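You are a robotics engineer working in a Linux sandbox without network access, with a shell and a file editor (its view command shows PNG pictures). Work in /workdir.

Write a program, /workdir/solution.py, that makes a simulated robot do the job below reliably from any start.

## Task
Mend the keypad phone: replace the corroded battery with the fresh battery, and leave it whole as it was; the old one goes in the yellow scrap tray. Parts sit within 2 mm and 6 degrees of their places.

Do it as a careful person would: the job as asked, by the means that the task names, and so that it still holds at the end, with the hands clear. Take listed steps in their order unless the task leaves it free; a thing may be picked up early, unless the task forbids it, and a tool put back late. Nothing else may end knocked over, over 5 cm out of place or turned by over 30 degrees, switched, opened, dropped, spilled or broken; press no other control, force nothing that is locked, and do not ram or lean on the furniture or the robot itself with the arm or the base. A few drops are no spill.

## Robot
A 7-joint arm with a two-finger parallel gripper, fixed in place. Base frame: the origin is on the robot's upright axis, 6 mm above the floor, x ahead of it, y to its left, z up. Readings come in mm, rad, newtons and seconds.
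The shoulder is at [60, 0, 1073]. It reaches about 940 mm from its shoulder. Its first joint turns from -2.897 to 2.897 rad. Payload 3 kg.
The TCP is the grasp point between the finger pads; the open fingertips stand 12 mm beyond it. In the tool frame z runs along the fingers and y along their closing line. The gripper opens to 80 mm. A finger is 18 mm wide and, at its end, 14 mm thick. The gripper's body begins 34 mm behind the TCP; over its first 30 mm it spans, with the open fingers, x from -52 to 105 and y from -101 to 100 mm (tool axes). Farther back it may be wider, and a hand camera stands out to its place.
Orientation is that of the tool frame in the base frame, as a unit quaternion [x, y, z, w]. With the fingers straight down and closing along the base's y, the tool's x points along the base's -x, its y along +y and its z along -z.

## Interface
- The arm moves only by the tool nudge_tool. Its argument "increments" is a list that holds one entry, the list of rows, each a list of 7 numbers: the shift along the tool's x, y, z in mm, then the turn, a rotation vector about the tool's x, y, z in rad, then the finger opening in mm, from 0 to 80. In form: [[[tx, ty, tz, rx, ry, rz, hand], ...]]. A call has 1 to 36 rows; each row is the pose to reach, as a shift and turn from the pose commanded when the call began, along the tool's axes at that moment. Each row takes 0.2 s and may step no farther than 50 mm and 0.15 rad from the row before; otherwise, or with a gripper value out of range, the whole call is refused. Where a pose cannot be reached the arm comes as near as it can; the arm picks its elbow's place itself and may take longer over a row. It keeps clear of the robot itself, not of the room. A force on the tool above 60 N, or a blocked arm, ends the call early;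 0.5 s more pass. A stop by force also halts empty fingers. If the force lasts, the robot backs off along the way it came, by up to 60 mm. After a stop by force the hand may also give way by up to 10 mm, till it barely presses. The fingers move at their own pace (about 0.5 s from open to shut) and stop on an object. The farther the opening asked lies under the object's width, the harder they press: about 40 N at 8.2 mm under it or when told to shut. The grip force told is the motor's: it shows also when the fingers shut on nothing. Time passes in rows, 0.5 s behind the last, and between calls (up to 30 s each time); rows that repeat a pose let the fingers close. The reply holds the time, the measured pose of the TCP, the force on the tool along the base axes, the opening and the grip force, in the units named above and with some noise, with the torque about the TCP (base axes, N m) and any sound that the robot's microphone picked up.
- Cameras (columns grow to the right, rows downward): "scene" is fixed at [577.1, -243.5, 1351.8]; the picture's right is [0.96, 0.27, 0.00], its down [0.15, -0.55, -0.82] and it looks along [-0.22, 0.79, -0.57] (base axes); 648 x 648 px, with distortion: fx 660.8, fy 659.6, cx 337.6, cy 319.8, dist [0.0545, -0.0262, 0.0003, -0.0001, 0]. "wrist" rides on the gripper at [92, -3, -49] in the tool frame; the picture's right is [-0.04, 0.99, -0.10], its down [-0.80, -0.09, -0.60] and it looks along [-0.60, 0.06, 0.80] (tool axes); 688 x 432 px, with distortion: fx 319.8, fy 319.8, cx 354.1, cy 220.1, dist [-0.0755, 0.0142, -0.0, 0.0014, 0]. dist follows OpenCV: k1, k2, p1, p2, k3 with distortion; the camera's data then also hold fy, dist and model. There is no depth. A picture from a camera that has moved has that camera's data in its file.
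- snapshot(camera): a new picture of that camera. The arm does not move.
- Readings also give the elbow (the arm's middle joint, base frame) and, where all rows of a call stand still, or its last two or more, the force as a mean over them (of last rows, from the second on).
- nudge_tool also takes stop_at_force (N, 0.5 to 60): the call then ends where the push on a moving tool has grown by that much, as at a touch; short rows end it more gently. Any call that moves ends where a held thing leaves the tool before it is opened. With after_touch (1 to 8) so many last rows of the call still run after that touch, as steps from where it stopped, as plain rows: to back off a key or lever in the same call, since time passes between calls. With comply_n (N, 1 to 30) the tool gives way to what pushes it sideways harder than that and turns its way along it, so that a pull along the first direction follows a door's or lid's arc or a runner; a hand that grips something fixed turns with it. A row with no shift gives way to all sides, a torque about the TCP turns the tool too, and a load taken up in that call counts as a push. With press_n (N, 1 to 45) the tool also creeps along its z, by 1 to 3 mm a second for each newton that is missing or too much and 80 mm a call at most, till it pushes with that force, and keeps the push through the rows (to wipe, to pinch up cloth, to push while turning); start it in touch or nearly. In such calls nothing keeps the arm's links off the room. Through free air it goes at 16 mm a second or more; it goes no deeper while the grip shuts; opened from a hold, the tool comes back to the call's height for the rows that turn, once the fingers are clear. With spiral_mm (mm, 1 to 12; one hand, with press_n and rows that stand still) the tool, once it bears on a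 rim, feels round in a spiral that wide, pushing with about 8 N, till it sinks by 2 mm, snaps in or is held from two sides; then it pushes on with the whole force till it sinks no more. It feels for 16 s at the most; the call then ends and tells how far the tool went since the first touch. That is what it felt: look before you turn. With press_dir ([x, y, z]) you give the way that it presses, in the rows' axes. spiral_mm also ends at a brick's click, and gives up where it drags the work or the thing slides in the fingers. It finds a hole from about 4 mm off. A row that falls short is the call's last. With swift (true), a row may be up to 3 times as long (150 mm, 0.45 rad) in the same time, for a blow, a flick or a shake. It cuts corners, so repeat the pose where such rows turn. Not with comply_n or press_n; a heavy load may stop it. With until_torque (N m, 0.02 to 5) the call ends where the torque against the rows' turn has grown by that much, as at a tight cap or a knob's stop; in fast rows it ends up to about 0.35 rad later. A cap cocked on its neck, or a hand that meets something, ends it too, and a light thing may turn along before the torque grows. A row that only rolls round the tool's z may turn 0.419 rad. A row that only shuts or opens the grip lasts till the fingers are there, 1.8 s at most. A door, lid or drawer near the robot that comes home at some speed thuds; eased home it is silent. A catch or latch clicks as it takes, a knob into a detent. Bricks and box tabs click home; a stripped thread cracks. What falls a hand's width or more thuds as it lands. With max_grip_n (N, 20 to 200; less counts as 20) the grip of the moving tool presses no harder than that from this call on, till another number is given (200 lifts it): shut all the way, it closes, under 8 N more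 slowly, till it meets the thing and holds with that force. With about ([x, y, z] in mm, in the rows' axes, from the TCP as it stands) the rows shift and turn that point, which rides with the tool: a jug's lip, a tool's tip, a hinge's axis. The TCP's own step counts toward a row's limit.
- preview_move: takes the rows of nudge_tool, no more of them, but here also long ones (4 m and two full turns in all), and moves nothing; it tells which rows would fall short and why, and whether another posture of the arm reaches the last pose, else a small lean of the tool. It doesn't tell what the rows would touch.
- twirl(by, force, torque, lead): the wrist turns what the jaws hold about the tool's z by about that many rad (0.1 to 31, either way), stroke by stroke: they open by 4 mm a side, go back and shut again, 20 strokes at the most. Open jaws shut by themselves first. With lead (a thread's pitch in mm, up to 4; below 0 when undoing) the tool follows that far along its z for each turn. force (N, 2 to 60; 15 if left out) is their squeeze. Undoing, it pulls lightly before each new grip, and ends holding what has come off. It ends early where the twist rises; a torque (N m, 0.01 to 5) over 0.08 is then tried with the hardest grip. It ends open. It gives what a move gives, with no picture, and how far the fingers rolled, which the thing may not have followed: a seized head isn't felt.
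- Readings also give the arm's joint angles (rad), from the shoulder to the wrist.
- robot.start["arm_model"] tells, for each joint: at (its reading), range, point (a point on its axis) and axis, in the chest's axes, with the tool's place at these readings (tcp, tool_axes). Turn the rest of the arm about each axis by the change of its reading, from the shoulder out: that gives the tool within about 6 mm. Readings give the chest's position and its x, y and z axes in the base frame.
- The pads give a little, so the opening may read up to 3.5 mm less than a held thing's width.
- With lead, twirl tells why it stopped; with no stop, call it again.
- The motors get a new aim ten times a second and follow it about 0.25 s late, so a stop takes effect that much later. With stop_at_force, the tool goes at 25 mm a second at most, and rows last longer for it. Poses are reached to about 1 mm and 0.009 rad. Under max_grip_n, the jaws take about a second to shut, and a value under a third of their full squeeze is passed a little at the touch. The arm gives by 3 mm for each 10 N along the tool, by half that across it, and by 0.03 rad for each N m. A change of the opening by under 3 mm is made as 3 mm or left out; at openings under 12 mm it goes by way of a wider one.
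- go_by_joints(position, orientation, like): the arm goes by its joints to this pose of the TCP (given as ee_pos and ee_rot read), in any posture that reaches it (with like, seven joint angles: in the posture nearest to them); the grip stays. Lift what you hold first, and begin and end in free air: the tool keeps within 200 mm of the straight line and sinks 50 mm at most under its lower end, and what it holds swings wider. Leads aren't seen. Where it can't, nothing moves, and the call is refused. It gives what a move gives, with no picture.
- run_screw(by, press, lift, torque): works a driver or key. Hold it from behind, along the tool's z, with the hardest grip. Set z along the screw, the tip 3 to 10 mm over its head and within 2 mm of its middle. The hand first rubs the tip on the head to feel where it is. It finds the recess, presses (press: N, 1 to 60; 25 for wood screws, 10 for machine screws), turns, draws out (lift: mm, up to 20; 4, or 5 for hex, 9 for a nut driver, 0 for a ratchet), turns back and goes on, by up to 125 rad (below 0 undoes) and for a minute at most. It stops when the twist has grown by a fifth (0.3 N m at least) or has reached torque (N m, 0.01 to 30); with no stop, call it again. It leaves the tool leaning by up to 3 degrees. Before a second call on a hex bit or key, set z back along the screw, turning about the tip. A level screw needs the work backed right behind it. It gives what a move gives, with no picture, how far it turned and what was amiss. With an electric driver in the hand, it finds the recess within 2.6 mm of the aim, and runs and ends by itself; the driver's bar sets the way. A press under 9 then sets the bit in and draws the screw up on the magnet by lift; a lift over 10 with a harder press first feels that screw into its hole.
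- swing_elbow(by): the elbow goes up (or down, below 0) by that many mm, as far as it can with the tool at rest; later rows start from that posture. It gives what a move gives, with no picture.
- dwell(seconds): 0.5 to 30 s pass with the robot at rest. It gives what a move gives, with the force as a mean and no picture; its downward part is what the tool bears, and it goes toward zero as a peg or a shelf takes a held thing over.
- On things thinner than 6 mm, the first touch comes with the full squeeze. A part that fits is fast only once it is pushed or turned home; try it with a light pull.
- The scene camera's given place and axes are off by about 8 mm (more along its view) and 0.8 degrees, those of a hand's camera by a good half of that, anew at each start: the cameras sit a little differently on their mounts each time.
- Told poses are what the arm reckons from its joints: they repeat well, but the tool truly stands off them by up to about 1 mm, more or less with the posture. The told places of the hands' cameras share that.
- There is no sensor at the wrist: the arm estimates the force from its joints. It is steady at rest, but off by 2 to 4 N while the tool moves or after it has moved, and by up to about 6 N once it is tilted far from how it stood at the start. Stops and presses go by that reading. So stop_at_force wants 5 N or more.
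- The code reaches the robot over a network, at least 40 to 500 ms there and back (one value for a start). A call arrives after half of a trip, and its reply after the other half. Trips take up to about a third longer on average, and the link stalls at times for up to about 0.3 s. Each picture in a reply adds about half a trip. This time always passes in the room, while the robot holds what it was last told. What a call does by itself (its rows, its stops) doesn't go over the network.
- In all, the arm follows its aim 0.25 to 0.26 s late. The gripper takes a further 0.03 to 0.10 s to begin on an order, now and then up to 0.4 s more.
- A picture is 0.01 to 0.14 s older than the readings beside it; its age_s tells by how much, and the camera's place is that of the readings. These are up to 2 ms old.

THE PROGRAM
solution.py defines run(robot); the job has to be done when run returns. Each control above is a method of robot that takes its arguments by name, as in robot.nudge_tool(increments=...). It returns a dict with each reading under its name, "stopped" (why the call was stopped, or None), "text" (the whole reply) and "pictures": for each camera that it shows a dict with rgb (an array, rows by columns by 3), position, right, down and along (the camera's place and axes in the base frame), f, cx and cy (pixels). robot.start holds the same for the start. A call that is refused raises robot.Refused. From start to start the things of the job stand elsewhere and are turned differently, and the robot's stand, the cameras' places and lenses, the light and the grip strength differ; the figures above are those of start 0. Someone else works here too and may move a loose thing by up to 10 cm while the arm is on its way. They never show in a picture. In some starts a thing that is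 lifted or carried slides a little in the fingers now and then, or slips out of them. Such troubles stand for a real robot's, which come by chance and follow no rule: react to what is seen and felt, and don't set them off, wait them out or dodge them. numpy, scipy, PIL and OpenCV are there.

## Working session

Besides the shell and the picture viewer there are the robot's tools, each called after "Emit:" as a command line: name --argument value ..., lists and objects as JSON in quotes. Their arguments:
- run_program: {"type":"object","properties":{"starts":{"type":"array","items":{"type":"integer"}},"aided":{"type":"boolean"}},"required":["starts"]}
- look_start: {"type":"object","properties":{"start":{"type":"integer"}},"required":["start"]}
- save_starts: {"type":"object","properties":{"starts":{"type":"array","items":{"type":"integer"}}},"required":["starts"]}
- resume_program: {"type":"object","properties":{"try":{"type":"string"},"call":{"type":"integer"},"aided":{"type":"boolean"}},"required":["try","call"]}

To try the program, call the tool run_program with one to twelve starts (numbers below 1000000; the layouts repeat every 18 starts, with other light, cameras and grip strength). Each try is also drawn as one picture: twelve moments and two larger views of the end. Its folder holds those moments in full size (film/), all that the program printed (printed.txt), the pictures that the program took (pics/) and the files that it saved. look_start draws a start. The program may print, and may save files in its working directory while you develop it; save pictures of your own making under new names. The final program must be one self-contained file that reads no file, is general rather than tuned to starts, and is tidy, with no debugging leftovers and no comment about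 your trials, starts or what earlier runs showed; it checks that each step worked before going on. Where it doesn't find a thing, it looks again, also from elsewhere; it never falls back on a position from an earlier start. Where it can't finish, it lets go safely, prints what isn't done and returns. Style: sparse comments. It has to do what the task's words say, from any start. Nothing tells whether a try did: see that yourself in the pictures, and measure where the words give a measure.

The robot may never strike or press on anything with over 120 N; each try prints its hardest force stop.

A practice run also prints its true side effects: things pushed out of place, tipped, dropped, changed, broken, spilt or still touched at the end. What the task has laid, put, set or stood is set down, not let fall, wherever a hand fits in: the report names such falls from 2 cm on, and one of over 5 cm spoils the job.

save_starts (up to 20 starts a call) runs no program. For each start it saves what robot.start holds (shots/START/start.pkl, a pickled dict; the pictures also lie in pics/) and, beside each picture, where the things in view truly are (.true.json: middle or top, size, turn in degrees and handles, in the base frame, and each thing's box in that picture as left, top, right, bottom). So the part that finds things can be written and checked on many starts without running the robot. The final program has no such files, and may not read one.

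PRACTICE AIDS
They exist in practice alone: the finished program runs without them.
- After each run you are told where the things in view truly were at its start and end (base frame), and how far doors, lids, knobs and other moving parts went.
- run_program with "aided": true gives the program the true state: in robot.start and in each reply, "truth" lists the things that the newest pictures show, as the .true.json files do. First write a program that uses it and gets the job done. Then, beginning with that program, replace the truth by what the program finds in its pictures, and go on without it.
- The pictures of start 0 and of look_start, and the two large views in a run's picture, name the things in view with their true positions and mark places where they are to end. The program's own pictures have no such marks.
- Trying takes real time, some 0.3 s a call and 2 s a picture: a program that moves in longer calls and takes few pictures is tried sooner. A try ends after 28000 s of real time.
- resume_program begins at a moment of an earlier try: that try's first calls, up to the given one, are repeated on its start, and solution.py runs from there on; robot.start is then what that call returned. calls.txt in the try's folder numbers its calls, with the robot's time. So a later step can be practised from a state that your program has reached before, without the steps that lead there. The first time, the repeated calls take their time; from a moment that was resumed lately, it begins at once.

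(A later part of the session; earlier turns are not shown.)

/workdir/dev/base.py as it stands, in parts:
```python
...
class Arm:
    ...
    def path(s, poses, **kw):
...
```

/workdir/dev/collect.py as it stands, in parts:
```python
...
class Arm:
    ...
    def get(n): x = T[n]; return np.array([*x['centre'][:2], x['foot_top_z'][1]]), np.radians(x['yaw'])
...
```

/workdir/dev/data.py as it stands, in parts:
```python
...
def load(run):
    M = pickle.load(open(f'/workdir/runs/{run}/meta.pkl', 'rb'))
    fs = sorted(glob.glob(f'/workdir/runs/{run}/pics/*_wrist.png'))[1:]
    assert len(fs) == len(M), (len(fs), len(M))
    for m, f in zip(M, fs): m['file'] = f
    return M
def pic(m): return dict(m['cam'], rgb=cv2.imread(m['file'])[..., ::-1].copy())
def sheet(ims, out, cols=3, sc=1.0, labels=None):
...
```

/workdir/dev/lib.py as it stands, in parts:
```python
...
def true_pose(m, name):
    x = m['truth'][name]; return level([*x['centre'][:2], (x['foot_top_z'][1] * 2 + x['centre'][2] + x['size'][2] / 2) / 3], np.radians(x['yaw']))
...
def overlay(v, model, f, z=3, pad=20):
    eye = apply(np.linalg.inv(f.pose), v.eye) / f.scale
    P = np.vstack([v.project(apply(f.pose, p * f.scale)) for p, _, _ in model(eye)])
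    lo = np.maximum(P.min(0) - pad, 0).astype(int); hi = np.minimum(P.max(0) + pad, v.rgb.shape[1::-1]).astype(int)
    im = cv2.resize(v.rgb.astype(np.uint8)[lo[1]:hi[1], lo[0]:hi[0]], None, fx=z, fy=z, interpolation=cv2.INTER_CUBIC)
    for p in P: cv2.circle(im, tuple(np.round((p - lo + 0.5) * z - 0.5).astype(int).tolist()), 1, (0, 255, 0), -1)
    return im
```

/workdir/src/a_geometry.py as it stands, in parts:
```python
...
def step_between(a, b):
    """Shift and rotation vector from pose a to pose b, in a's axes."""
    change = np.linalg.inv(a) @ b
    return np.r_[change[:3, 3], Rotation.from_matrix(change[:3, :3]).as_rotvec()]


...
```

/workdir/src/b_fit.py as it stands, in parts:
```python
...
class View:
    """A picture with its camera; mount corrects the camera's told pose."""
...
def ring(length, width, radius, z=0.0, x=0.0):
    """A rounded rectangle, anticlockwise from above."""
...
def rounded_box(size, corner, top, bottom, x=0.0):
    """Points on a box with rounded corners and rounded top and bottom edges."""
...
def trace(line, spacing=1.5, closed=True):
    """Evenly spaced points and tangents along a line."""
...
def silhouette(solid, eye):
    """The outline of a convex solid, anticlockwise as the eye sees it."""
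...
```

```bash
cd /workdir && cat dev/lib.py dev/data.py dev/t1.py dev/mont.py && cat dev/collect.py
```

```text
import sys, glob; sys.path.insert(0, '/workdir/dev')
from data import *
for f in sorted(glob.glob('/workdir/src/*.py')): exec(compile(open(f).read(), f, 'exec'))
np.set_printoptions(suppress=True, precision=2, linewidth=200)
def true_pose(m, name):
    x = m['truth'][name]; return level([*x['centre'][:2], (x['foot_top_z'][1] * 2 + x['centre'][2] + x['size'][2] / 2) / 3], np.radians(x['yaw']))
def tool(m): return rigid(Rotation.from_quat(m['quat']).as_matrix(), m['pos'])
def overlay(v, model, f, z=3, pad=20):
    eye = apply(np.linalg.inv(f.pose), v.eye) / f.scale
    P = np.vstack([v.project(apply(f.pose, p * f.scale)) for p, _, _ in model(eye)])
    lo = np.maximum(P.min(0) - pad, 0).astype(int); hi = np.minimum(P.max(0) + pad, v.rgb.shape[1::-1]).astype(int)
    im = cv2.resize(v.rgb.astype(np.uint8)[lo[1]:hi[1], lo[0]:hi[0]], None, fx=z, fy=z, interpolation=cv2.INTER_CUBIC)
    for p in P: cv2.circle(im, tuple(np.round((p - lo + 0.5) * z - 0.5).astype(int).tolist()), 1, (0, 255, 0), -1)
    return im
import pickle, glob, cv2, numpy as np, json
def load(run):
    M = pickle.load(open(f'/workdir/runs/{run}/meta.pkl', 'rb'))
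    fs = sorted(glob.glob(f'/workdir/runs/{run}/pics/*_wrist.png'))[1:]
    assert len(fs) == len(M), (len(fs), len(M))
    for m, f in zip(M, fs): m['file'] = f
    return M
def pic(m): return dict(m['cam'], rgb=cv2.imread(m['file'])[..., ::-1].copy())
def sheet(ims, out, cols=3, sc=1.0, labels=None):
    ims = [cv2.resize(i, None, fx=sc, fy=sc, interpolation=cv2.INTER_CUBIC if sc > 1 else cv2.INTER_AREA) for i in ims]
    h = max(i.shape[0] for i in ims); w = max(i.shape[1] for i in ims)
    M = np.zeros(((len(ims) + cols - 1) // cols * h, cols * w, 3), np.uint8)
    for k, i in enumerate(ims):
        if i.ndim == 2: i = np.dstack([i] * 3)
        i = np.ascontiguousarray(i)
        if labels: cv2.putText(i, str(labels[k]), (3, 13), 0, 0.45, (255, 255, 0), 1)
        M[k // cols * h:k // cols * h + i.shape[0], k % cols * w:k % cols * w + i.shape[1]] = i
    cv2.imwrite(out, M[..., ::-1])
if __name__ == '__main__':
    import sys
    ims = []; L = []
    for a in sys.argv[3:]:
        run, tags = a.split(':')
        for k, m in enumerate(load(run)):
            if m['tag'] in tags.split(',') or str(k) in tags.split(','): ims.append(pic(m)['rgb']); L.append(f"{run} {k} {m['tag']}")
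    sheet(ims, '/workdir/pics/m.png', int(sys.argv[1]), float(sys.argv[2]), L)
from lib import *
import time
ims=[]
for run in ['012_start%d'%i for i in (0,1,2,7,10,17)]:
    M=load(run); V=[View(pic(m)) for m in M if m['tag'] in('over','cal')]
    T=true_pose(M[0],'red keypad phone'); t=time.time()
    f=fit(phone_edges,V,T,1.0,[10,10,10,0,0,.1],.05,[3,3,4,.006,.006,.006],reaches=(20,14,10,6,4,3,2,2))
    print(run, step_between(T,f.pose)[[0,1,2,5]]*[1,1,1,57.3], round(f.scale*108,1), M[0]['truth']['red keypad phone']['size'], f.mount*[1,1,1,57.3,57.3,57.3], round(f.support,2), np.median(np.abs(fit.res)).round(2), round(time.time()-t,1))
    for v in V: v.mount=f.mount
    print('   per view', [ (step_between(f.pose,fit(phone_edges,[v],f.pose,f.scale,[3,3,3,0,0,.1],reaches=(3,2,2)).pose)[[0,1,2,5]]*[1,1,1,57.3]).round(1).tolist() for v in V])
    if run[-2:] in('t0','t7'): ims+= [overlay(v,phone_edges,f,2) for v in V[2:7:2]]
sheet(ims,'/workdir/pics/m.png',3)
import sys, cv2, numpy as np
out=sys.argv[1]; cols=int(sys.argv[2]); sc=float(sys.argv[3]); fs=sys.argv[4:]
ims=[]
for f in fs:
    crop=None
    if '@' in f: f,c=f.split('@'); crop=list(map(int,c.split(',')))
    im=cv2.imread(f)
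    if crop: im=im[crop[1]:crop[3],crop[0]:crop[2]]
    im=cv2.resize(im,None,fx=sc,fy=sc,interpolation=cv2.INTER_CUBIC if sc>1 else cv2.INTER_AREA)
    cv2.putText(im,'/'.join(f.split('/')[-3:]).replace('pics/',''),(4,14),0,0.5,(0,255,255),1)
    ims.append(im)
h=max(i.shape[0] for i in ims); w=max(i.shape[1] for i in ims)
rows=(len(ims)+cols-1)//cols
M=np.zeros((rows*h,cols*w,3),np.uint8)
for k,i in enumerate(ims): M[k//cols*h:k//cols*h+i.shape[0],k%cols*w:k%cols*w+i.shape[1]]=i
cv2.imwrite(out,M)
import numpy as np, cv2, pickle
from scipy.spatial.transform import Rotation as Rot
UP = np.array([0, 0, 1.0])
def flat(a): return np.array([np.cos(a), np.sin(a), 0.0])
def down(h, pitch=0.0): return Rot.from_euler('ZY', [h, pitch]).as_matrix() @ np.diag([-1.0, 1, -1])
def wrap(a): return (a + np.pi) % (2 * np.pi) - np.pi
class Arm:
    def __init__(s, robot):
        s.r = robot; s.now = robot.start; s.p = s.pos; s.h = 0.0; s.pitch = 0.0; s.g = 80.0; s.meta = []; s.T = {}; s.log = []
        s.upd(robot.start)
    def upd(s, r):
        for x in r.get('truth', []): s.T[x['name']] = x
    @property
    def pos(s): return np.array(s.now['ee_pos'], float)
    @property
    def force(s): return np.array(s.now.get('mean force', s.now['wrist_force']), float)
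    def move(s, p=None, h=None, pitch=None, g=None, step=40.0, hold=0, **kw):
        p = s.p if p is None else np.array(p, float); pitch = s.pitch if pitch is None else pitch; g = s.g if g is None else g
        if h is None: h = s.h
        else:
            mid = np.arctan2(p[1], p[0] - 60) + 0.785; h = mid + wrap(h - mid)
            if abs(wrap(h - s.h)) < 0.3: h = s.h + wrap(h - s.h)
        n = max(1, int(np.ceil(max(np.linalg.norm(p - s.p) / step, np.hypot(h - s.h, pitch - s.pitch) / 0.14))))
        a, b = np.r_[s.p, s.h, s.pitch], np.r_[p, h, pitch]
        P = [a + (b - a) * k / n for k in range(1, n + 1)] + [b] * hold
        for i in range(0, len(P), 36):
            R0 = down(s.h, s.pitch)
            rows = [[*map(float, R0.T @ (q[:3] - s.p)), *map(float, Rot.from_matrix(R0.T @ down(*q[3:])).as_rotvec()), float(g)] for q in P[i:i + 36]]
            s.now = s.r.nudge_tool(increments=[rows], **kw); q = P[i:i + 36][-1]
            if s.now['stopped']:
                d = b - a; t = (s.pos - a[:3]) @ d[:3] / max(1e-6, d[:3] @ d[:3]); q = a + t * d
                if 'as much as was asked' not in s.now['stopped']: print('STOP', s.now['stopped'])
            s.p, s.h, s.pitch, s.g = q[:3].copy(), q[3], q[4], g
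            s.log.append(f"{s.now['time']} aim {np.round(q,2)} err {np.round(s.pos-s.p,1)} F {np.round(s.force,1)} w {s.now['gripper_width']} g {s.now['grasp_force']} q7 {s.now['joint angles'][6]} {kw} " + s.now['text'].split('1.0]]')[-1].replace('\n', ' ')[:200])
            if s.now['stopped']: break
        return s.now
    def snap(s, tag):
        r = s.r.snapshot(camera='wrist'); s.upd(r); c = r['pictures']['wrist']
        s.meta.append(dict(tag=tag, cam={k: v for k, v in c.items() if k != 'rgb'}, pos=s.pos, quat=s.now['ee_rot'], width=s.now['gripper_width'], truth=dict(s.T), seen=[x['name'] for x in r['truth']]))
        s.log.append('SNAP ' + tag + ' ' + ' | '.join(f"{x['name'][:8]} {x.get('centre',x.get('top'))} y{x['yaw']} t{x.get('tilt')}" for x in r['truth'] if 'batt' in x['name'] or 'phone' in x['name'] or x['name']=='scrap'))
    def touch(s, depth):
        s.move(s.p - depth * UP, step=1.2, stop_at_force=6); return s.pos[2]
    def settle(s, p):
        for _ in range(3):
            e = p - s.pos
            if np.abs(e).max() < 0.25: break
            s.move(s.p + e, hold=1)
    def push(s, force):
        base = s.force; heard = []
        for _ in range(16):
            f = s.force - base
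            if f[2] >= force or heard: break
            s.move(s.p + [f[0] / 4 * (f[2] > 2), f[1] / 4 * (f[2] > 2), -1.6], hold=2)
            if s.now.get('heard'): heard.append(s.now['heard'])
        z = s.pos[2]; f = s.force - base
        s.move(s.pos, hold=1)
        return z, np.round(f, 1), heard
    def pull(s):
        base = s.force; z = s.pos[2]; peak = 0; heard = []
        for _ in range(16):
            f = s.force - base; peak = min(peak, f[2])
            if s.pos[2] > z + 2.5: break
            s.move(s.p + [f[0] / 4 * (f[2] < -2), f[1] / 4 * (f[2] < -2), 1.5], hold=2)
            if s.now.get('heard'): heard.append(s.now['heard'])
        return round(peak, 1), heard
def job(a, robot):
    T = a.T; c = robot.start['pictures']['wrist']; R = down(0)
    cp, ca = R.T @ (c['position'] - a.p), R.T @ c['along']
    def view(t, h, pitch, d, tag):
        a.move(np.array(t) - down(h, pitch) @ (cp + ca * d), h, pitch, hold=2); a.snap(tag)
    def get(n): x = T[n]; return np.array([*x['centre'][:2], x['foot_top_z'][1]]), np.radians(x['yaw'])
    def at(p, z): return np.array([p[0], p[1], z])
    P, yaw = get('red keypad phone'); u, n = flat(yaw), flat(yaw + np.pi / 2); H = yaw + np.pi; s = T['red keypad phone']['size'][0] / 108
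    view(P - 70 * u + 20 * n, yaw + np.pi / 2, 0.2, 320, 'over'); view(P + 70 * u + 20 * n, yaw + np.pi / 2, 0.2, 320, 'over')
    L = T.get('leaflet')
    def clear(p, h):
        if not L: return 99
        ln, lu = flat(np.radians(L['yaw'] + 90)), flat(np.radians(L['yaw'])); q = p + np.array([[25, 101, -34], [-25, 101, -34], [25, -101, -34], [-25, -101, -34], [108, 20, -34], [108, -20, -34]]) @ down(h).T - L['centre']
        return round(np.maximum(-96 + 0.53 * (q[:, 2] + 132) - q @ ln, np.abs(q @ lu) - 210).min())
    view(P + 10 * n, yaw + 0.6, 0, 170, 'cal'); view(P + 35 * u, yaw + np.pi / 2, 0.25, 140, 'cal'); view(P - 35 * u, yaw + np.pi / 2, -0.1, 150, 'cal')
    view(P - 25 * n, H, 0.55, 140, 'cal'); view(P, H, 0, 140, 'cal')
    C, _ = get('battery cover'); a.move(at(C, C[2] + 20), g=12, hold=3); top = a.touch(14); deck = top - 6.9 * s; lift = top + 10; table = top - 31 * s
    print('touch', round(top - C[2], 1), 'clear phone', clear(at(C, deck), H), end='; ')
    def grip(p, z, h, w, tag):
        a.move(at(p, max(a.p[2], z + 10)), h); a.move(g=w + 14, hold=2); a.move(at(p, z + 10), hold=1); a.move(at(p, z), step=2.5, stop_at_force=7); a.settle(at(p, z)); a.snap(tag + '_pre')
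        a.move(g=0, hold=3, max_grip_n=40); a.snap(tag + '_grip'); print(tag, 'w', a.now['gripper_width'], end='; '); return a.pos
    def carry(p, h, tag):
        a.move(at(a.p, lift), step=10, hold=1); a.snap(tag + '_up')
        if abs(wrap(h - a.h)) > 0.3:
            a.move(a.p - 40 * n, step=25); a.move(at(p, lift) - 40 * n, h, step=25)
        a.move(at(p, lift), h, step=25, hold=2); a.snap(tag + '_there')
        if a.now['gripper_width'] < 20:
            a.move(a.p + 90 * UP, g=80, hold=2); a.snap('lost'); raise RuntimeError('lost ' + tag)
    def release(): a.move(g=a.now['gripper_width'] + 12, hold=2); a.move(a.p + 25 * UP)
    def pair(name, tag):
        for k, side in enumerate((-30, 0)):
            B, by = get(name); view(B + side * n, by + np.pi, 0, 150 - 25 * k, tag)
        return get(name)
    gc = grip(C, deck + 1, H, 46 * s, 'cover'); print('pull', a.pull(), end='; ')
    others = [np.array(T[k].get('centre', T[k].get('top'))) for k in ('scrap', 'fresh battery')]
    park = max((P - 95 * n + k * u for k in (-40, -14, 15, 40)), key=lambda q: min(150, *(np.linalg.norm((q - o)[:2]) for o in others)))
    carry(park, H, 'cover'); a.move(at(park, table + 7), step=10); a.touch(14); release(); a.move(at(a.p, lift + 20), g=80)
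    view(P - 11 * u, H, 0.55, 130, 'open'); B, _ = pair('corroded battery', 'old')
    view(T['scrap']['top'] - 20 * n, H, 0, 220, 'tray')
    a.move(at(B, lift + 20)); gb = grip(B, deck + 1, H, 33 * s, 'old'); print('pull', a.pull(), end='; ')
    S = np.array(T['scrap']['top']); carry(S, H, 'old'); S = np.array(T['scrap']['top']); a.move(at(S, lift)); a.move(at(S, table + 11), step=10); a.touch(14); release(); a.move(at(a.p, lift + 20), g=80)
    view(S, H, 0, 180, 'scrapped'); view(P - 11 * u, H, 0, 140, 'empty')
    F, fy = get('fresh battery'); view(F, yaw + np.pi / 2, 0, 220, 'fresh_far'); F, fy = get('fresh battery')
    cl = clear(F + 8 * UP, fy + np.pi); print('clear batt', cl, clear(F + 8 * UP, fy), end='; ')
    F, fy = pair('fresh battery', 'fresh')
    if cl < 0: raise RuntimeError('leaflet')
    a.move(F + 20 * UP, fy + np.pi, g=12, hold=3); z = a.touch(14); print('touch', round(z - F[2], 1), end='; ')
    grip(F, z - 5.4 * s + 1, fy + np.pi, 33 * s, 'fresh'); carry(gb, H, 'fresh')
    a.move(gb + 4 * UP, step=4, hold=2); a.settle(gb + 4 * UP); a.snap('fresh_hover'); z, f, hd = a.push(10); print('seat', round(z - gb[2], 1), f, hd, end='; ')
    if z - gb[2] > 0.9:
        r = a.move(hold=4, press_n=10, spiral_mm=3); a.p = a.pos; print('spiral', np.round(a.pos - gb, 1), end='; ')
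    release(); a.move(g=80); pair('fresh battery', 'seated')
    view(get('battery cover')[0], H, 0, 200, 'parked_far'); C2, cy = pair('battery cover', 'parked'); a.move(C2 + 20 * UP, cy + np.pi, g=12, hold=3); z = a.touch(14)
    grip(C2, z - 6.9 * s + 1, cy + np.pi, 46 * s, 'back'); carry(gc, H, 'back')
    a.move(gc + 8 * UP, step=4, hold=2); a.settle(gc + 8 * UP); a.snap('back_hover'); z, f, hd = a.push(28); print('seat', round(z - gc[2], 1), f, hd, end='; ')
    release(); a.move(g=80); view(P, H, 0, 140, 'done'); view(P, yaw + np.pi / 2, 0, 140, 'done')
def run(robot):
    a = Arm(robot)
    try: job(a, robot)
    except RuntimeError as e: print('FAIL', e)
    finally:
        pickle.dump(a.meta, open('meta.pkl', 'wb')); open('log.txt', 'w').write('\n'.join(a.log))
```

```bash
cd /workdir && python3 dev/data.py 3 0.75 012_start0:over,cal,cover_grip,open,old,fresh_far,fresh_up && python3 -c "
import sys; sys.path.insert(0,'dev')
from data import *
M=load('012_start0')
for k,v in M[0]['truth'].items(): print(k,v)
print([m['tag'] for m in M])
print(M[0]['cam'])
"
```

```text
fresh battery {'name': 'fresh battery', 'centre': [299.0, 505.0, 753.0], 'size': [51.0, 33.0, 5.0], 'yaw': -53.0, 'tilt': 0, 'foot_top_z': [750.0, 755.0]}
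red keypad phone {'name': 'red keypad phone', 'centre': [436.0, 491.0, 758.0], 'size': [108.0, 46.0, 14.0], 'yaw': -52.0, 'tilt': 0, 'foot_top_z': [752.0, 765.0]}
battery cover {'name': 'battery cover', 'centre': [427.0, 502.0, 762.0], 'size': [79.0, 46.0, 7.0], 'yaw': -52.0, 'tilt': 0, 'foot_top_z': [758.0, 765.0]}
scrap {'name': 'scrap', 'top': [570.0, 325.0, 738.0], 'size': [116.0, 91.0], 'yaw': -47.0}
battery rest {'name': 'battery rest', 'centre': [300.0, 500.0, 742.0], 'size': [86.0, 66.0, 16.0], 'yaw': -54.0, 'tilt': 0, 'foot_top_z': [734.0, 750.0]}
leaflet {'name': 'leaflet', 'centre': [662.0, 529.0, 867.0], 'size': [420.0, 193.0, 265.0], 'yaw': -48.0, 'tilt': 0, 'foot_top_z': [734.0, 1000.0]}
yellow scrap tray {'name': 'yellow scrap tray', 'centre': [570.0, 325.0, 747.0], 'size': [122.0, 97.0, 25.0], 'yaw': -47.0, 'tilt': 0, 'foot_top_z': [734.0, 759.0]}
['over', 'over', 'cal', 'cal', 'cal', 'cal', 'cal', 'cover_pre', 'cover_grip', 'cover_up', 'cover_there', 'open', 'old', 'old', 'tray', 'old_pre', 'old_grip', 'old_up', 'old_there', 'scrapped', 'empty', 'fresh_far', 'fresh', 'fresh', 'fresh_pre', 'fresh_grip', 'fresh_up', 'fresh_there', 'fresh_hover', 'seated', 'seated', 'parked_far', 'parked', 'parked', 'back_pre', 'back_grip', 'back_up', 'back_there', 'back_hover', 'done', 'done']
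{'position': array([ 311.1,  458.7, 1052.4]), 'right': array([-0.5639,  0.8206,  0.0935]), 'down': array([0.7674, 0.4787, 0.4266]), 'along': array([ 0.3052,  0.3123, -0.8996]), 'f': 319.8, 'cx': 354.1, 'cy': 220.1, 'fy': 319.8, 'dist': array([-0.0755,  0.0142, -0.    ,  0.0014,  0.    ]), 'model': 'radial', 'age_s': 0.108}
```

View /workdir/pics/m.png

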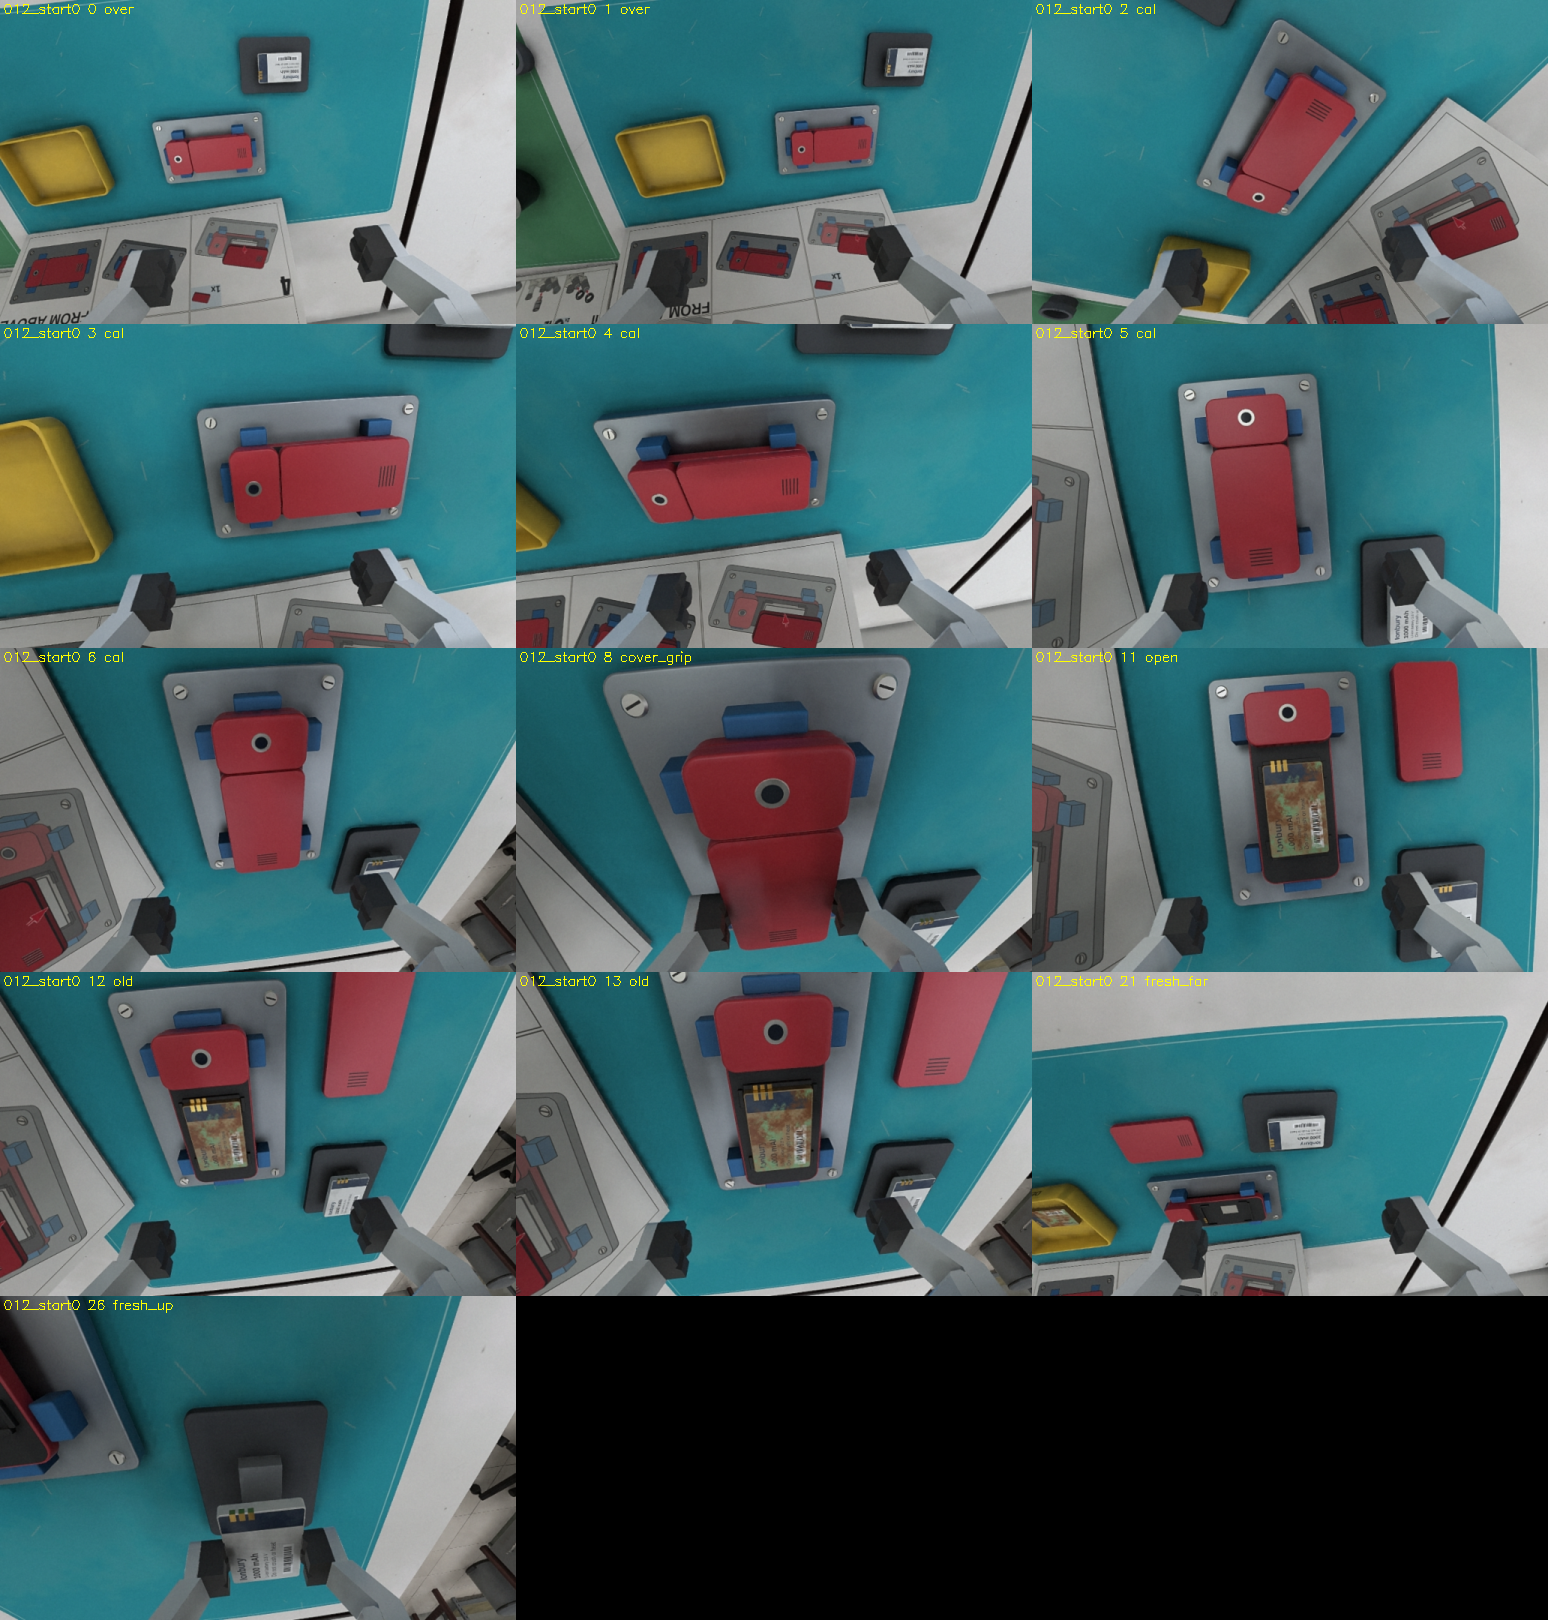

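```bash
cd /workdir/dev && cat > t2.py <<'EOF'
from lib import *
import lib, time
D=[]
for run in ['012_start%d'%i for i in (0,1,2,7,10,17)]:
    M=load(run); V=[View(pic(m)) for m in M if m['tag'] in('over','cal','cover_pre')]
    T=true_pose(M[0],'red keypad phone')
    f=fit(phone_edges,V,T,1.0,[10,10,10,0,0,.1],.05,[3,3,4,.006,.006,.006],reaches=(20,14,10,6,4,3,2,2))
    for v in V: v.mount=f.mount
    D.append((V,f,T,M))
par=dict(w=46.2,h=13.7,corner=8.0,top=2.0,bottom=2.0,lx=40.5,lr=3.0,lz=0.3)
def model_for(p):
    S=rounded_box([108,p['w'],p['h']],p['corner'],p['top'],p['bottom'])
    L=(*trace(ring(2*p['lr'],2*p['lr'],p['lr'],p['lz'],p['lx'])[::-1],0.7),'light')
    def model(eye):
        points,tangents=silhouette(S,eye)
        x,y,z=np.abs(points).T
        b=(z>7)&(((x>25)&(x<50))|(y<15))
        return [(points[~b],tangents[~b],'red'),L]
    return model
def cost(p,verbose=False):
    m=model_for(p); c=0
    for V,f,T,M in D:
        g=fit(m,V,f.pose,f.scale,[10,10,10,0,0,.1],.05,[3,3,4,.006,.006,.006],reaches=(4,3,3))
        c+=np.exp(-(fit.res/0.9)**2).sum()/fit.sought
        if verbose: print(step_between(T,g.pose)[[0,1,2,5]]*[1,1,1,57.3], round(g.scale*108,1), M[0]['truth']['red keypad phone']['size'], g.mount*[1,1,1,57.3,57.3,57.3], round(g.support,2), np.median(np.abs(fit.res)).round(2))
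    return -c/len(D)
best=cost(par,True)
for st in (0.6,0.3,0.15):
    for k in par:
        for sg in (1,-1):
            imp=False
            while True:
                q=dict(par); q[k]+=sg*st*(0.5 if k in('w','lr') else 1)
                if k in('top','bottom') and q[k]<0.05: break
                c=cost(q)
                if c<best-1e-4: best,par,imp=c,q,True
                else: break
            if imp: break
    print(round(best,4),{k:round(v,2) for k,v in par.items()},flush=True)
cost(par,True)
EOF
time python3 t2.py
```

```text
[ 0.38  0.35 -0.4   0.26] 108.3 [108.0, 46.0, 14.0] [ 0.1   1.15  0.42  0.14  0.18 -0.18] 0.87 0.31
[ 0.42 -0.25 -0.23 -0.31] 115.1 [114.0, 49.0, 14.0] [ 0.14 -3.96 -0.1  -0.03 -0.15  0.08] 0.87 0.26
[0.49 0.45 0.66 0.04] 108.5 [108.0, 46.0, 14.0] [ 1.02  1.93  2.21 -0.09  0.49  0.02] 0.75 0.51
[0.39 0.43 0.14 0.31] 115.4 [115.0, 49.0, 15.0] [-2.44  5.06  2.6   0.01  0.59  0.57] 0.87 0.31
[ 0.59  0.34 -0.36 -0.22] 109.9 [110.0, 47.0, 14.0] [-2.5  -0.81 -8.93  0.35 -0.42 -0.48] 0.88 0.27
[ 0.22 -0.06  0.25 -0.01] 104.1 [103.0, 44.0, 13.0] [ 4.77  1.7  10.2  -0.39  0.24  0.25] 0.85 0.4
-0.7843 {'w': 45.9, 'h': 14.9, 'corner': 6.8, 'top': 1.4, 'bottom': 2.0, 'lx': 41.1, 'lr': 3.0, 'lz': 0.3}
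-0.8054 {'w': 46.05, 'h': 14.9, 'corner': 6.5, 'top': 1.4, 'bottom': 2.3, 'lx': 41.4, 'lr': 3.0, 'lz': 0.3}
-0.8133 {'w': 46.13, 'h': 14.9, 'corner': 6.2, 'top': 1.25, 'bottom': 2.0, 'lx': 41.55, 'lr': 3.08, 'lz': 0.3}
[0.11 0.3  0.56 0.3 ] 107.6 [108.0, 46.0, 14.0] [ 0.19  1.46 -0.89  0.11  0.21 -0.24] 0.93 0.21
[ 0.1  -0.31  0.16 -0.29] 114.1 [114.0, 49.0, 14.0] [ 0.1  -4.07 -0.74 -0.09 -0.12  0.11] 0.93 0.18
[ 0.38  0.53 -0.03 -0.24] 107.2 [108.0, 46.0, 14.0] [1.19 1.86 3.01 0.   0.39 0.31] 0.81 0.4
[0.03 0.3  0.82 0.35] 114.8 [115.0, 49.0, 15.0] [-2.45  5.05  1.43 -0.06  0.62  0.54] 0.95 0.21
[ 0.32  0.29  0.09 -0.16] 109.1 [110.0, 47.0, 14.0] [-2.6  -0.91 -9.68  0.27 -0.38 -0.52] 0.92 0.2
[-0.08 -0.15  0.63 -0.01] 103.3 [103.0, 44.0, 13.0] [ 4.8   1.64  9.64 -0.43  0.27  0.26] 0.93 0.25
real	0m20.966s
user	0m21.025s
sys	0m0.136s
```

```bash
cd /workdir/dev && sed -i 's/^par=.*/par=dict(w=46.13,h=14.9,corner=6.2,top=1.25,bottom=2.0,lx=41.55,lr=3.08,lz=0.3)/; s/for st in (0.6,0.3,0.15)/for st in (0.4,0.2,0.2,0.1)/' t2.py && cat >> t2.py <<'EOF'
m=model_for(par); ims=[]
for V,f,T,M in D[2:4]:
    g=fit(m,V,f.pose,f.scale,[10,10,10,0,0,.1],.05,[3,3,4,.006,.006,.006],reaches=(4,3,3,2))
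    for v in V: v.mount=g.mount
    print([ (step_between(g.pose,fit(m,[v],g.pose,g.scale,[3,3,3,0,0,.1],reaches=(3,2,2)).pose)[[0,1,2,5]]*[1,1,1,57.3]).round(1).tolist() for v in V])
    ims+=[overlay(v,m,g,3)[:700,:900] for v in (V[3],V[4],V[7])]
sheet(ims,'/workdir/pics/m.png',3,0.7)
EOF
time python3 t2.py
```

```text
[0.11 0.3  0.57 0.3 ] 107.6 [108.0, 46.0, 14.0] [ 0.2   1.46 -0.89  0.11  0.21 -0.24] 0.93 0.21
[ 0.1  -0.31  0.17 -0.29] 114.1 [114.0, 49.0, 14.0] [ 0.1  -4.07 -0.74 -0.09 -0.12  0.11] 0.93 0.18
[ 0.39  0.53 -0.03 -0.24] 107.2 [108.0, 46.0, 14.0] [ 1.19  1.86  3.01 -0.    0.4   0.31] 0.82 0.4
[0.03 0.3  0.82 0.35] 114.8 [115.0, 49.0, 15.0] [-2.45  5.05  1.43 -0.06  0.62  0.54] 0.95 0.2
[ 0.32  0.28  0.09 -0.16] 109.1 [110.0, 47.0, 14.0] [-2.59 -0.91 -9.68  0.27 -0.38 -0.52] 0.92 0.19
[-0.09 -0.15  0.63 -0.  ] 103.3 [103.0, 44.0, 13.0] [ 4.8   1.65  9.63 -0.43  0.27  0.26] 0.93 0.26
-0.8134 {'w': 46.13, 'h': 14.9, 'corner': 6.2, 'top': 1.25, 'bottom': 2.0, 'lx': 41.55, 'lr': 3.08, 'lz': 0.3}
-0.8149 {'w': 46.13, 'h': 14.9, 'corner': 6.0, 'top': 1.25, 'bottom': 2.0, 'lx': 41.55, 'lr': 3.08, 'lz': 0.3}
-0.8149 {'w': 46.13, 'h': 14.9, 'corner': 6.0, 'top': 1.25, 'bottom': 2.0, 'lx': 41.55, 'lr': 3.08, 'lz': 0.3}
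-0.8152 {'w': 46.13, 'h': 14.9, 'corner': 6.0, 'top': 1.15, 'bottom': 2.1, 'lx': 41.55, 'lr': 3.08, 'lz': 0.3}
[0.11 0.3  0.55 0.31] 107.6 [108.0, 46.0, 14.0] [ 0.2   1.47 -0.92  0.11  0.21 -0.24] 0.93 0.2
[ 0.09 -0.32  0.15 -0.29] 114.1 [114.0, 49.0, 14.0] [ 0.11 -4.06 -0.79 -0.09 -0.12  0.1 ] 0.94 0.19
[ 0.38  0.52 -0.06 -0.22] 107.2 [108.0, 46.0, 14.0] [ 1.19  1.86  2.98 -0.    0.4   0.3 ] 0.82 0.4
[0.04 0.3  0.78 0.35] 114.7 [115.0, 49.0, 15.0] [-2.44  5.06  1.42 -0.06  0.62  0.55] 0.95 0.2
[ 0.31  0.28  0.09 -0.15] 109.1 [110.0, 47.0, 14.0] [-2.59 -0.9  -9.74  0.26 -0.38 -0.52] 0.92 0.2
[-0.09 -0.17  0.65  0.01] 103.2 [103.0, 44.0, 13.0] [ 4.83  1.66  9.54 -0.43  0.27  0.26] 0.93 0.26
[[-0.1, -1.5, -0.6, 0.0], [0.6, -0.1, 0.7, -0.1], [-0.1, 0.0, 0.2, -0.1], [-0.3, -0.1, -0.0, 0.1], [0.2, -0.1, 0.5, -0.3], [-0.1, -0.4, -0.1, 0.1], [0.4, 0.0, 0.3, 0.1], [-0.0, 0.0, -0.0, 0.0]]
[[0.7, 0.6, -2.1, -0.1], [0.0, 0.1, -0.4, -0.0], [0.6, 0.2, -0.5, -0.1], [0.0, -0.0, -0.1, -0.0], [-0.1, -0.1, 0.1, -0.2], [-0.0, 0.1, 0.0, -0.1], [0.1, -0.0, 0.2, 0.0], [-0.0, -0.0, 0.0, 0.0]]
real	0m23.374s
user	0m23.356s
sys	0m0.168s
```

View /workdir/pics/m.png

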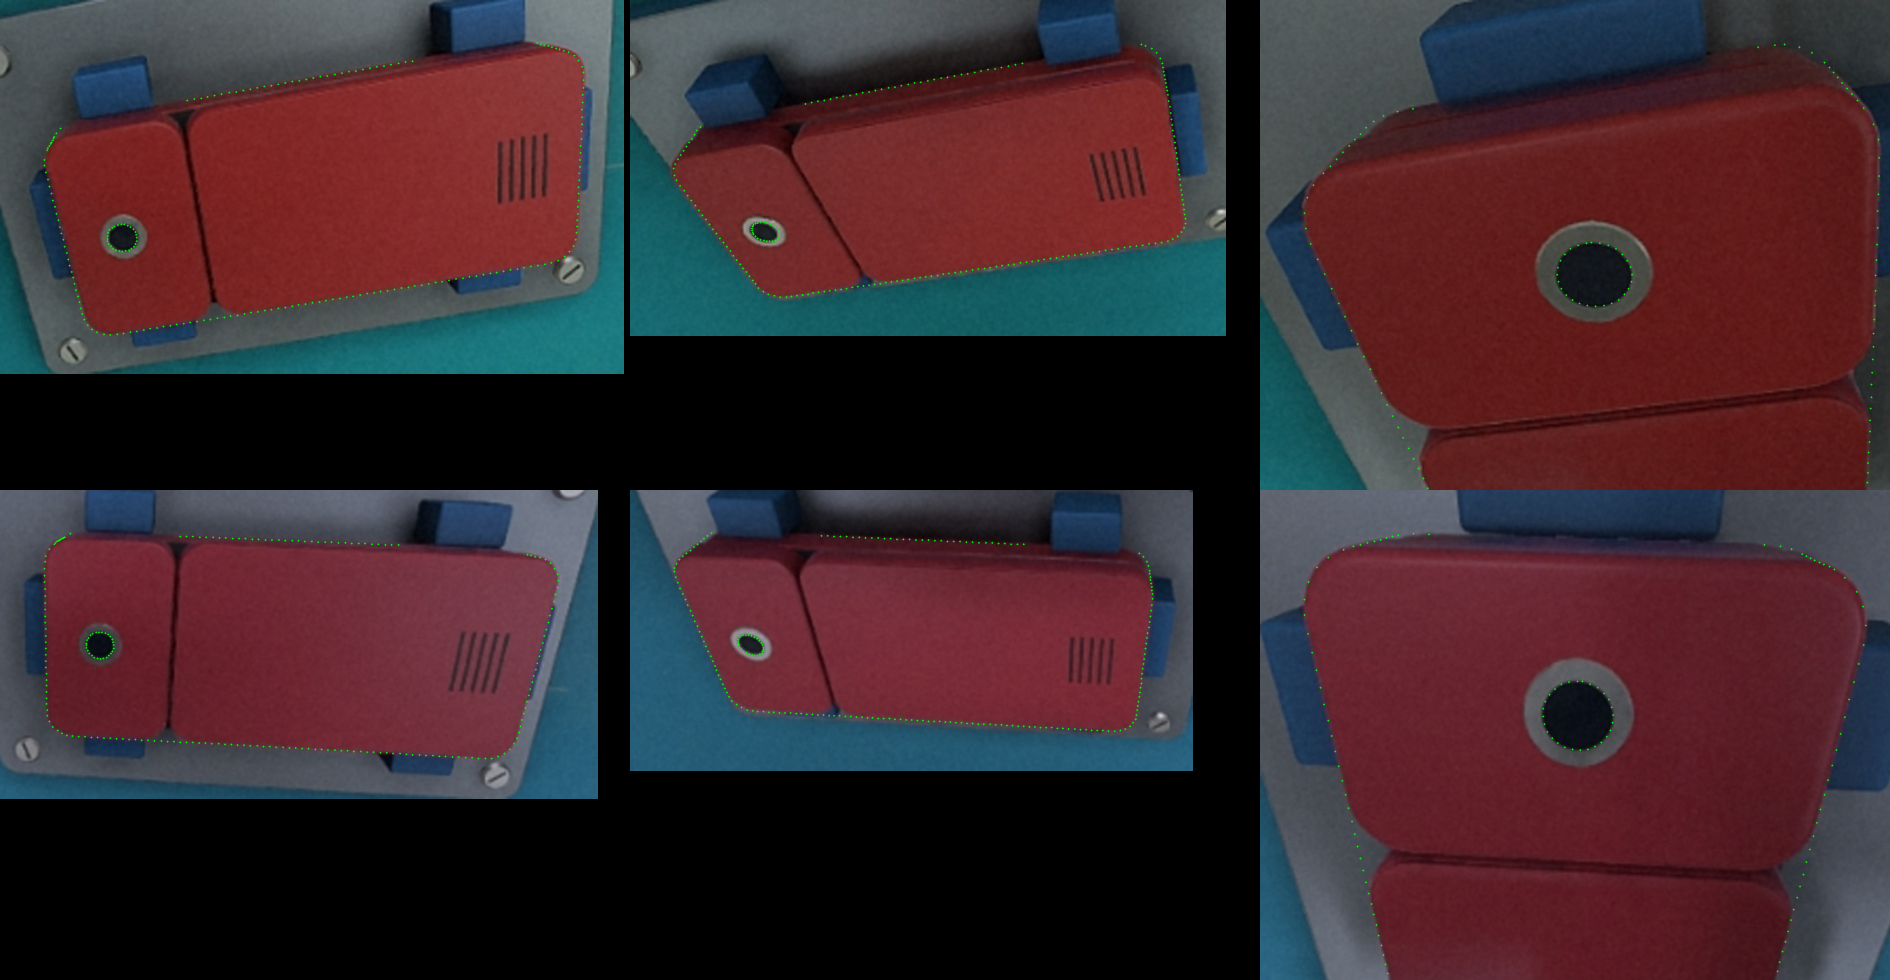

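```bash
cd /workdir/dev && python3 - <<'EOF'
src=open('t2.py').read().split('best=cost')[0]
exec(src)
DD=list(D); p0=dict(par)
for d in DD:
    D[:]=[d]; par=dict(p0); best=cost(par)
    for st in (0.6,0.3,0.3,0.15):
        for k in par:
            for sg in (1,-1):
                imp=False
                while True:
                    q=dict(par); q[k]+=sg*st*(0.5 if k in('w','lr') else 1)
                    if k in('top','bottom') and q[k]<0.05: break
                    c=cost(q)
                    if c<best-1e-4: best,par,imp=c,q,True
                    else: break
                if imp: break
    print(round(best,4),{k:round(v,2) for k,v in par.items()},flush=True); cost(par,True)
EOF
python3 - <<'EOF'
import json,glob,numpy as np
for s in range(36):
    T={}
    for f in glob.glob(f'/workdir/shots/{s}/pics/*.true.json'):
        j=json.load(open(f))
        for x in (j if isinstance(j,list) else j.get('things',j)): T[x['name']]=x
    if s<18:
        p,c,b=T.get('red keypad phone'),T.get('battery cover'),T.get('fresh battery')
        print(s,p and p['size'],c and c['size'],b and b['size'],p and c and round(np.linalg.norm(np.subtract(p['centre'],c['centre'])[:2]),1),p and p['foot_top_z'],c and c['foot_top_z'],T.get('leaflet',{}).get('foot_top_z'), b and b['foot_top_z'])
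EOF
```

```text
-0.8612 {'w': 46.28, 'h': 14.6, 'corner': 6.2, 'top': 1.25, 'bottom': 1.85, 'lx': 41.55, 'lr': 3.08, 'lz': 0.3}
[0.09 0.29 0.56 0.31] 107.6 [108.0, 46.0, 14.0] [ 0.21  1.49 -0.95  0.11  0.21 -0.24] 0.94 0.19
-0.8621 {'w': 46.13, 'h': 14.6, 'corner': 5.9, 'top': 1.25, 'bottom': 1.7, 'lx': 41.55, 'lr': 3.08, 'lz': 0.3}
[ 0.08 -0.31  0.2  -0.28] 114.1 [114.0, 49.0, 14.0] [ 0.11 -4.05 -0.8  -0.09 -0.12  0.1 ] 0.93 0.18
-0.6821 {'w': 46.28, 'h': 15.2, 'corner': 5.6, 'top': 1.25, 'bottom': 2.0, 'lx': 41.55, 'lr': 3.08, 'lz': 0.3}
[ 0.38  0.55  0.14 -0.27] 107.0 [108.0, 46.0, 14.0] [1.19 2.05 2.75 0.04 0.4  0.35] 0.81 0.33
-0.8591 {'w': 46.13, 'h': 15.5, 'corner': 5.9, 'top': 0.95, 'bottom': 3.2, 'lx': 41.55, 'lr': 3.08, 'lz': 0.3}
[0.04 0.28 0.71 0.35] 114.7 [115.0, 49.0, 15.0] [-2.43  5.07  1.37 -0.06  0.62  0.55] 0.95 0.2
-0.8438 {'w': 46.05, 'h': 15.8, 'corner': 6.2, 'top': 1.1, 'bottom': 3.35, 'lx': 41.4, 'lr': 3.01, 'lz': 0.45}
[ 0.37  0.29 -0.06 -0.17] 109.2 [110.0, 47.0, 14.0] [-2.57 -0.87 -9.56  0.28 -0.39 -0.51] 0.93 0.18
-0.8141 {'w': 46.13, 'h': 15.05, 'corner': 6.05, 'top': 1.25, 'bottom': 2.0, 'lx': 41.55, 'lr': 3.08, 'lz': 0.3}
[-0.09 -0.16  0.69  0.  ] 103.2 [103.0, 44.0, 13.0] [ 4.81  1.66  9.58 -0.43  0.27  0.26] 0.93 0.25
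0 [108.0, 46.0, 14.0] [79.0, 46.0, 7.0] [51.0, 33.0, 5.0] 14.2 [752.0, 765.0] [758.0, 765.0] None [750.0, 755.0]
1 [114.0, 49.0, 14.0] [84.0, 49.0, 7.0] [54.0, 35.0, 6.0] 15.6 [755.0, 770.0] [762.0, 770.0] None [751.0, 757.0]
2 [108.0, 46.0, 14.0] [79.0, 46.0, 7.0] [51.0, 33.0, 5.0] 14.2 [753.0, 767.0] [760.0, 767.0] None [751.0, 757.0]
3 [104.0, 44.0, 13.0] [76.0, 44.0, 7.0] [49.0, 31.0, 5.0] 13.5 [763.0, 776.0] [770.0, 776.0] [746.0, 1012.0] [761.0, 766.0]
4 [108.0, 46.0, 14.0] [79.0, 46.0, 7.0] [51.0, 33.0, 5.0] 14.1 [751.0, 764.0] [758.0, 764.0] None [748.0, 754.0]
5 [108.0, 46.0, 14.0] [79.0, 46.0, 7.0] [51.0, 33.0, 5.0] 14.2 [760.0, 774.0] [767.0, 774.0] None [757.0, 762.0]
6 [107.0, 46.0, 14.0] [79.0, 46.0, 7.0] [51.0, 33.0, 5.0] 14.2 [751.0, 764.0] [757.0, 764.0] None [747.0, 753.0]
7 [115.0, 49.0, 15.0] [84.0, 49.0, 7.0] [54.0, 35.0, 6.0] 15.6 [765.0, 779.0] [772.0, 779.0] None [760.0, 766.0]
8 [108.0, 46.0, 14.0] [79.0, 46.0, 7.0] [51.0, 33.0, 5.0] 14.2 [761.0, 775.0] [768.0, 775.0] None [758.0, 763.0]
9 [111.0, 47.0, 14.0] [81.0, 47.0, 7.0] [52.0, 34.0, 5.0] 14.2 [755.0, 769.0] [762.0, 769.0] None [751.0, 757.0]
10 [110.0, 47.0, 14.0] [80.0, 47.0, 7.0] [52.0, 33.0, 5.0] 14.9 [751.0, 765.0] [758.0, 765.0] [733.0, 999.0] [748.0, 754.0]
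11 [115.0, 49.0, 15.0] [84.0, 49.0, 7.0] [55.0, 35.0, 6.0] 15.6 [755.0, 770.0] [763.0, 770.0] None [753.0, 758.0]
12 [104.0, 45.0, 13.0] [76.0, 45.0, 7.0] [49.0, 32.0, 5.0] 13.5 [757.0, 770.0] [763.0, 770.0] None [754.0, 759.0]
13 [110.0, 47.0, 14.0] [80.0, 47.0, 7.0] [52.0, 33.0, 5.0] 14.1 [758.0, 772.0] [765.0, 772.0] None [755.0, 760.0]
14 [111.0, 47.0, 14.0] [81.0, 47.0, 7.0] [52.0, 34.0, 5.0] 15.0 [767.0, 781.0] [774.0, 781.0] None [763.0, 768.0]
15 [110.0, 47.0, 14.0] [80.0, 47.0, 7.0] [52.0, 33.0, 5.0] 14.9 [758.0, 772.0] [765.0, 772.0] None [754.0, 760.0]
16 [108.0, 46.0, 14.0] [79.0, 46.0, 7.0] [51.0, 33.0, 5.0] 14.2 [762.0, 776.0] [769.0, 776.0] None [760.0, 765.0]
17 [103.0, 44.0, 13.0] [76.0, 44.0, 7.0] [49.0, 31.0, 5.0] 14.2 [756.0, 769.0] [763.0, 769.0] None [754.0, 759.0]
```

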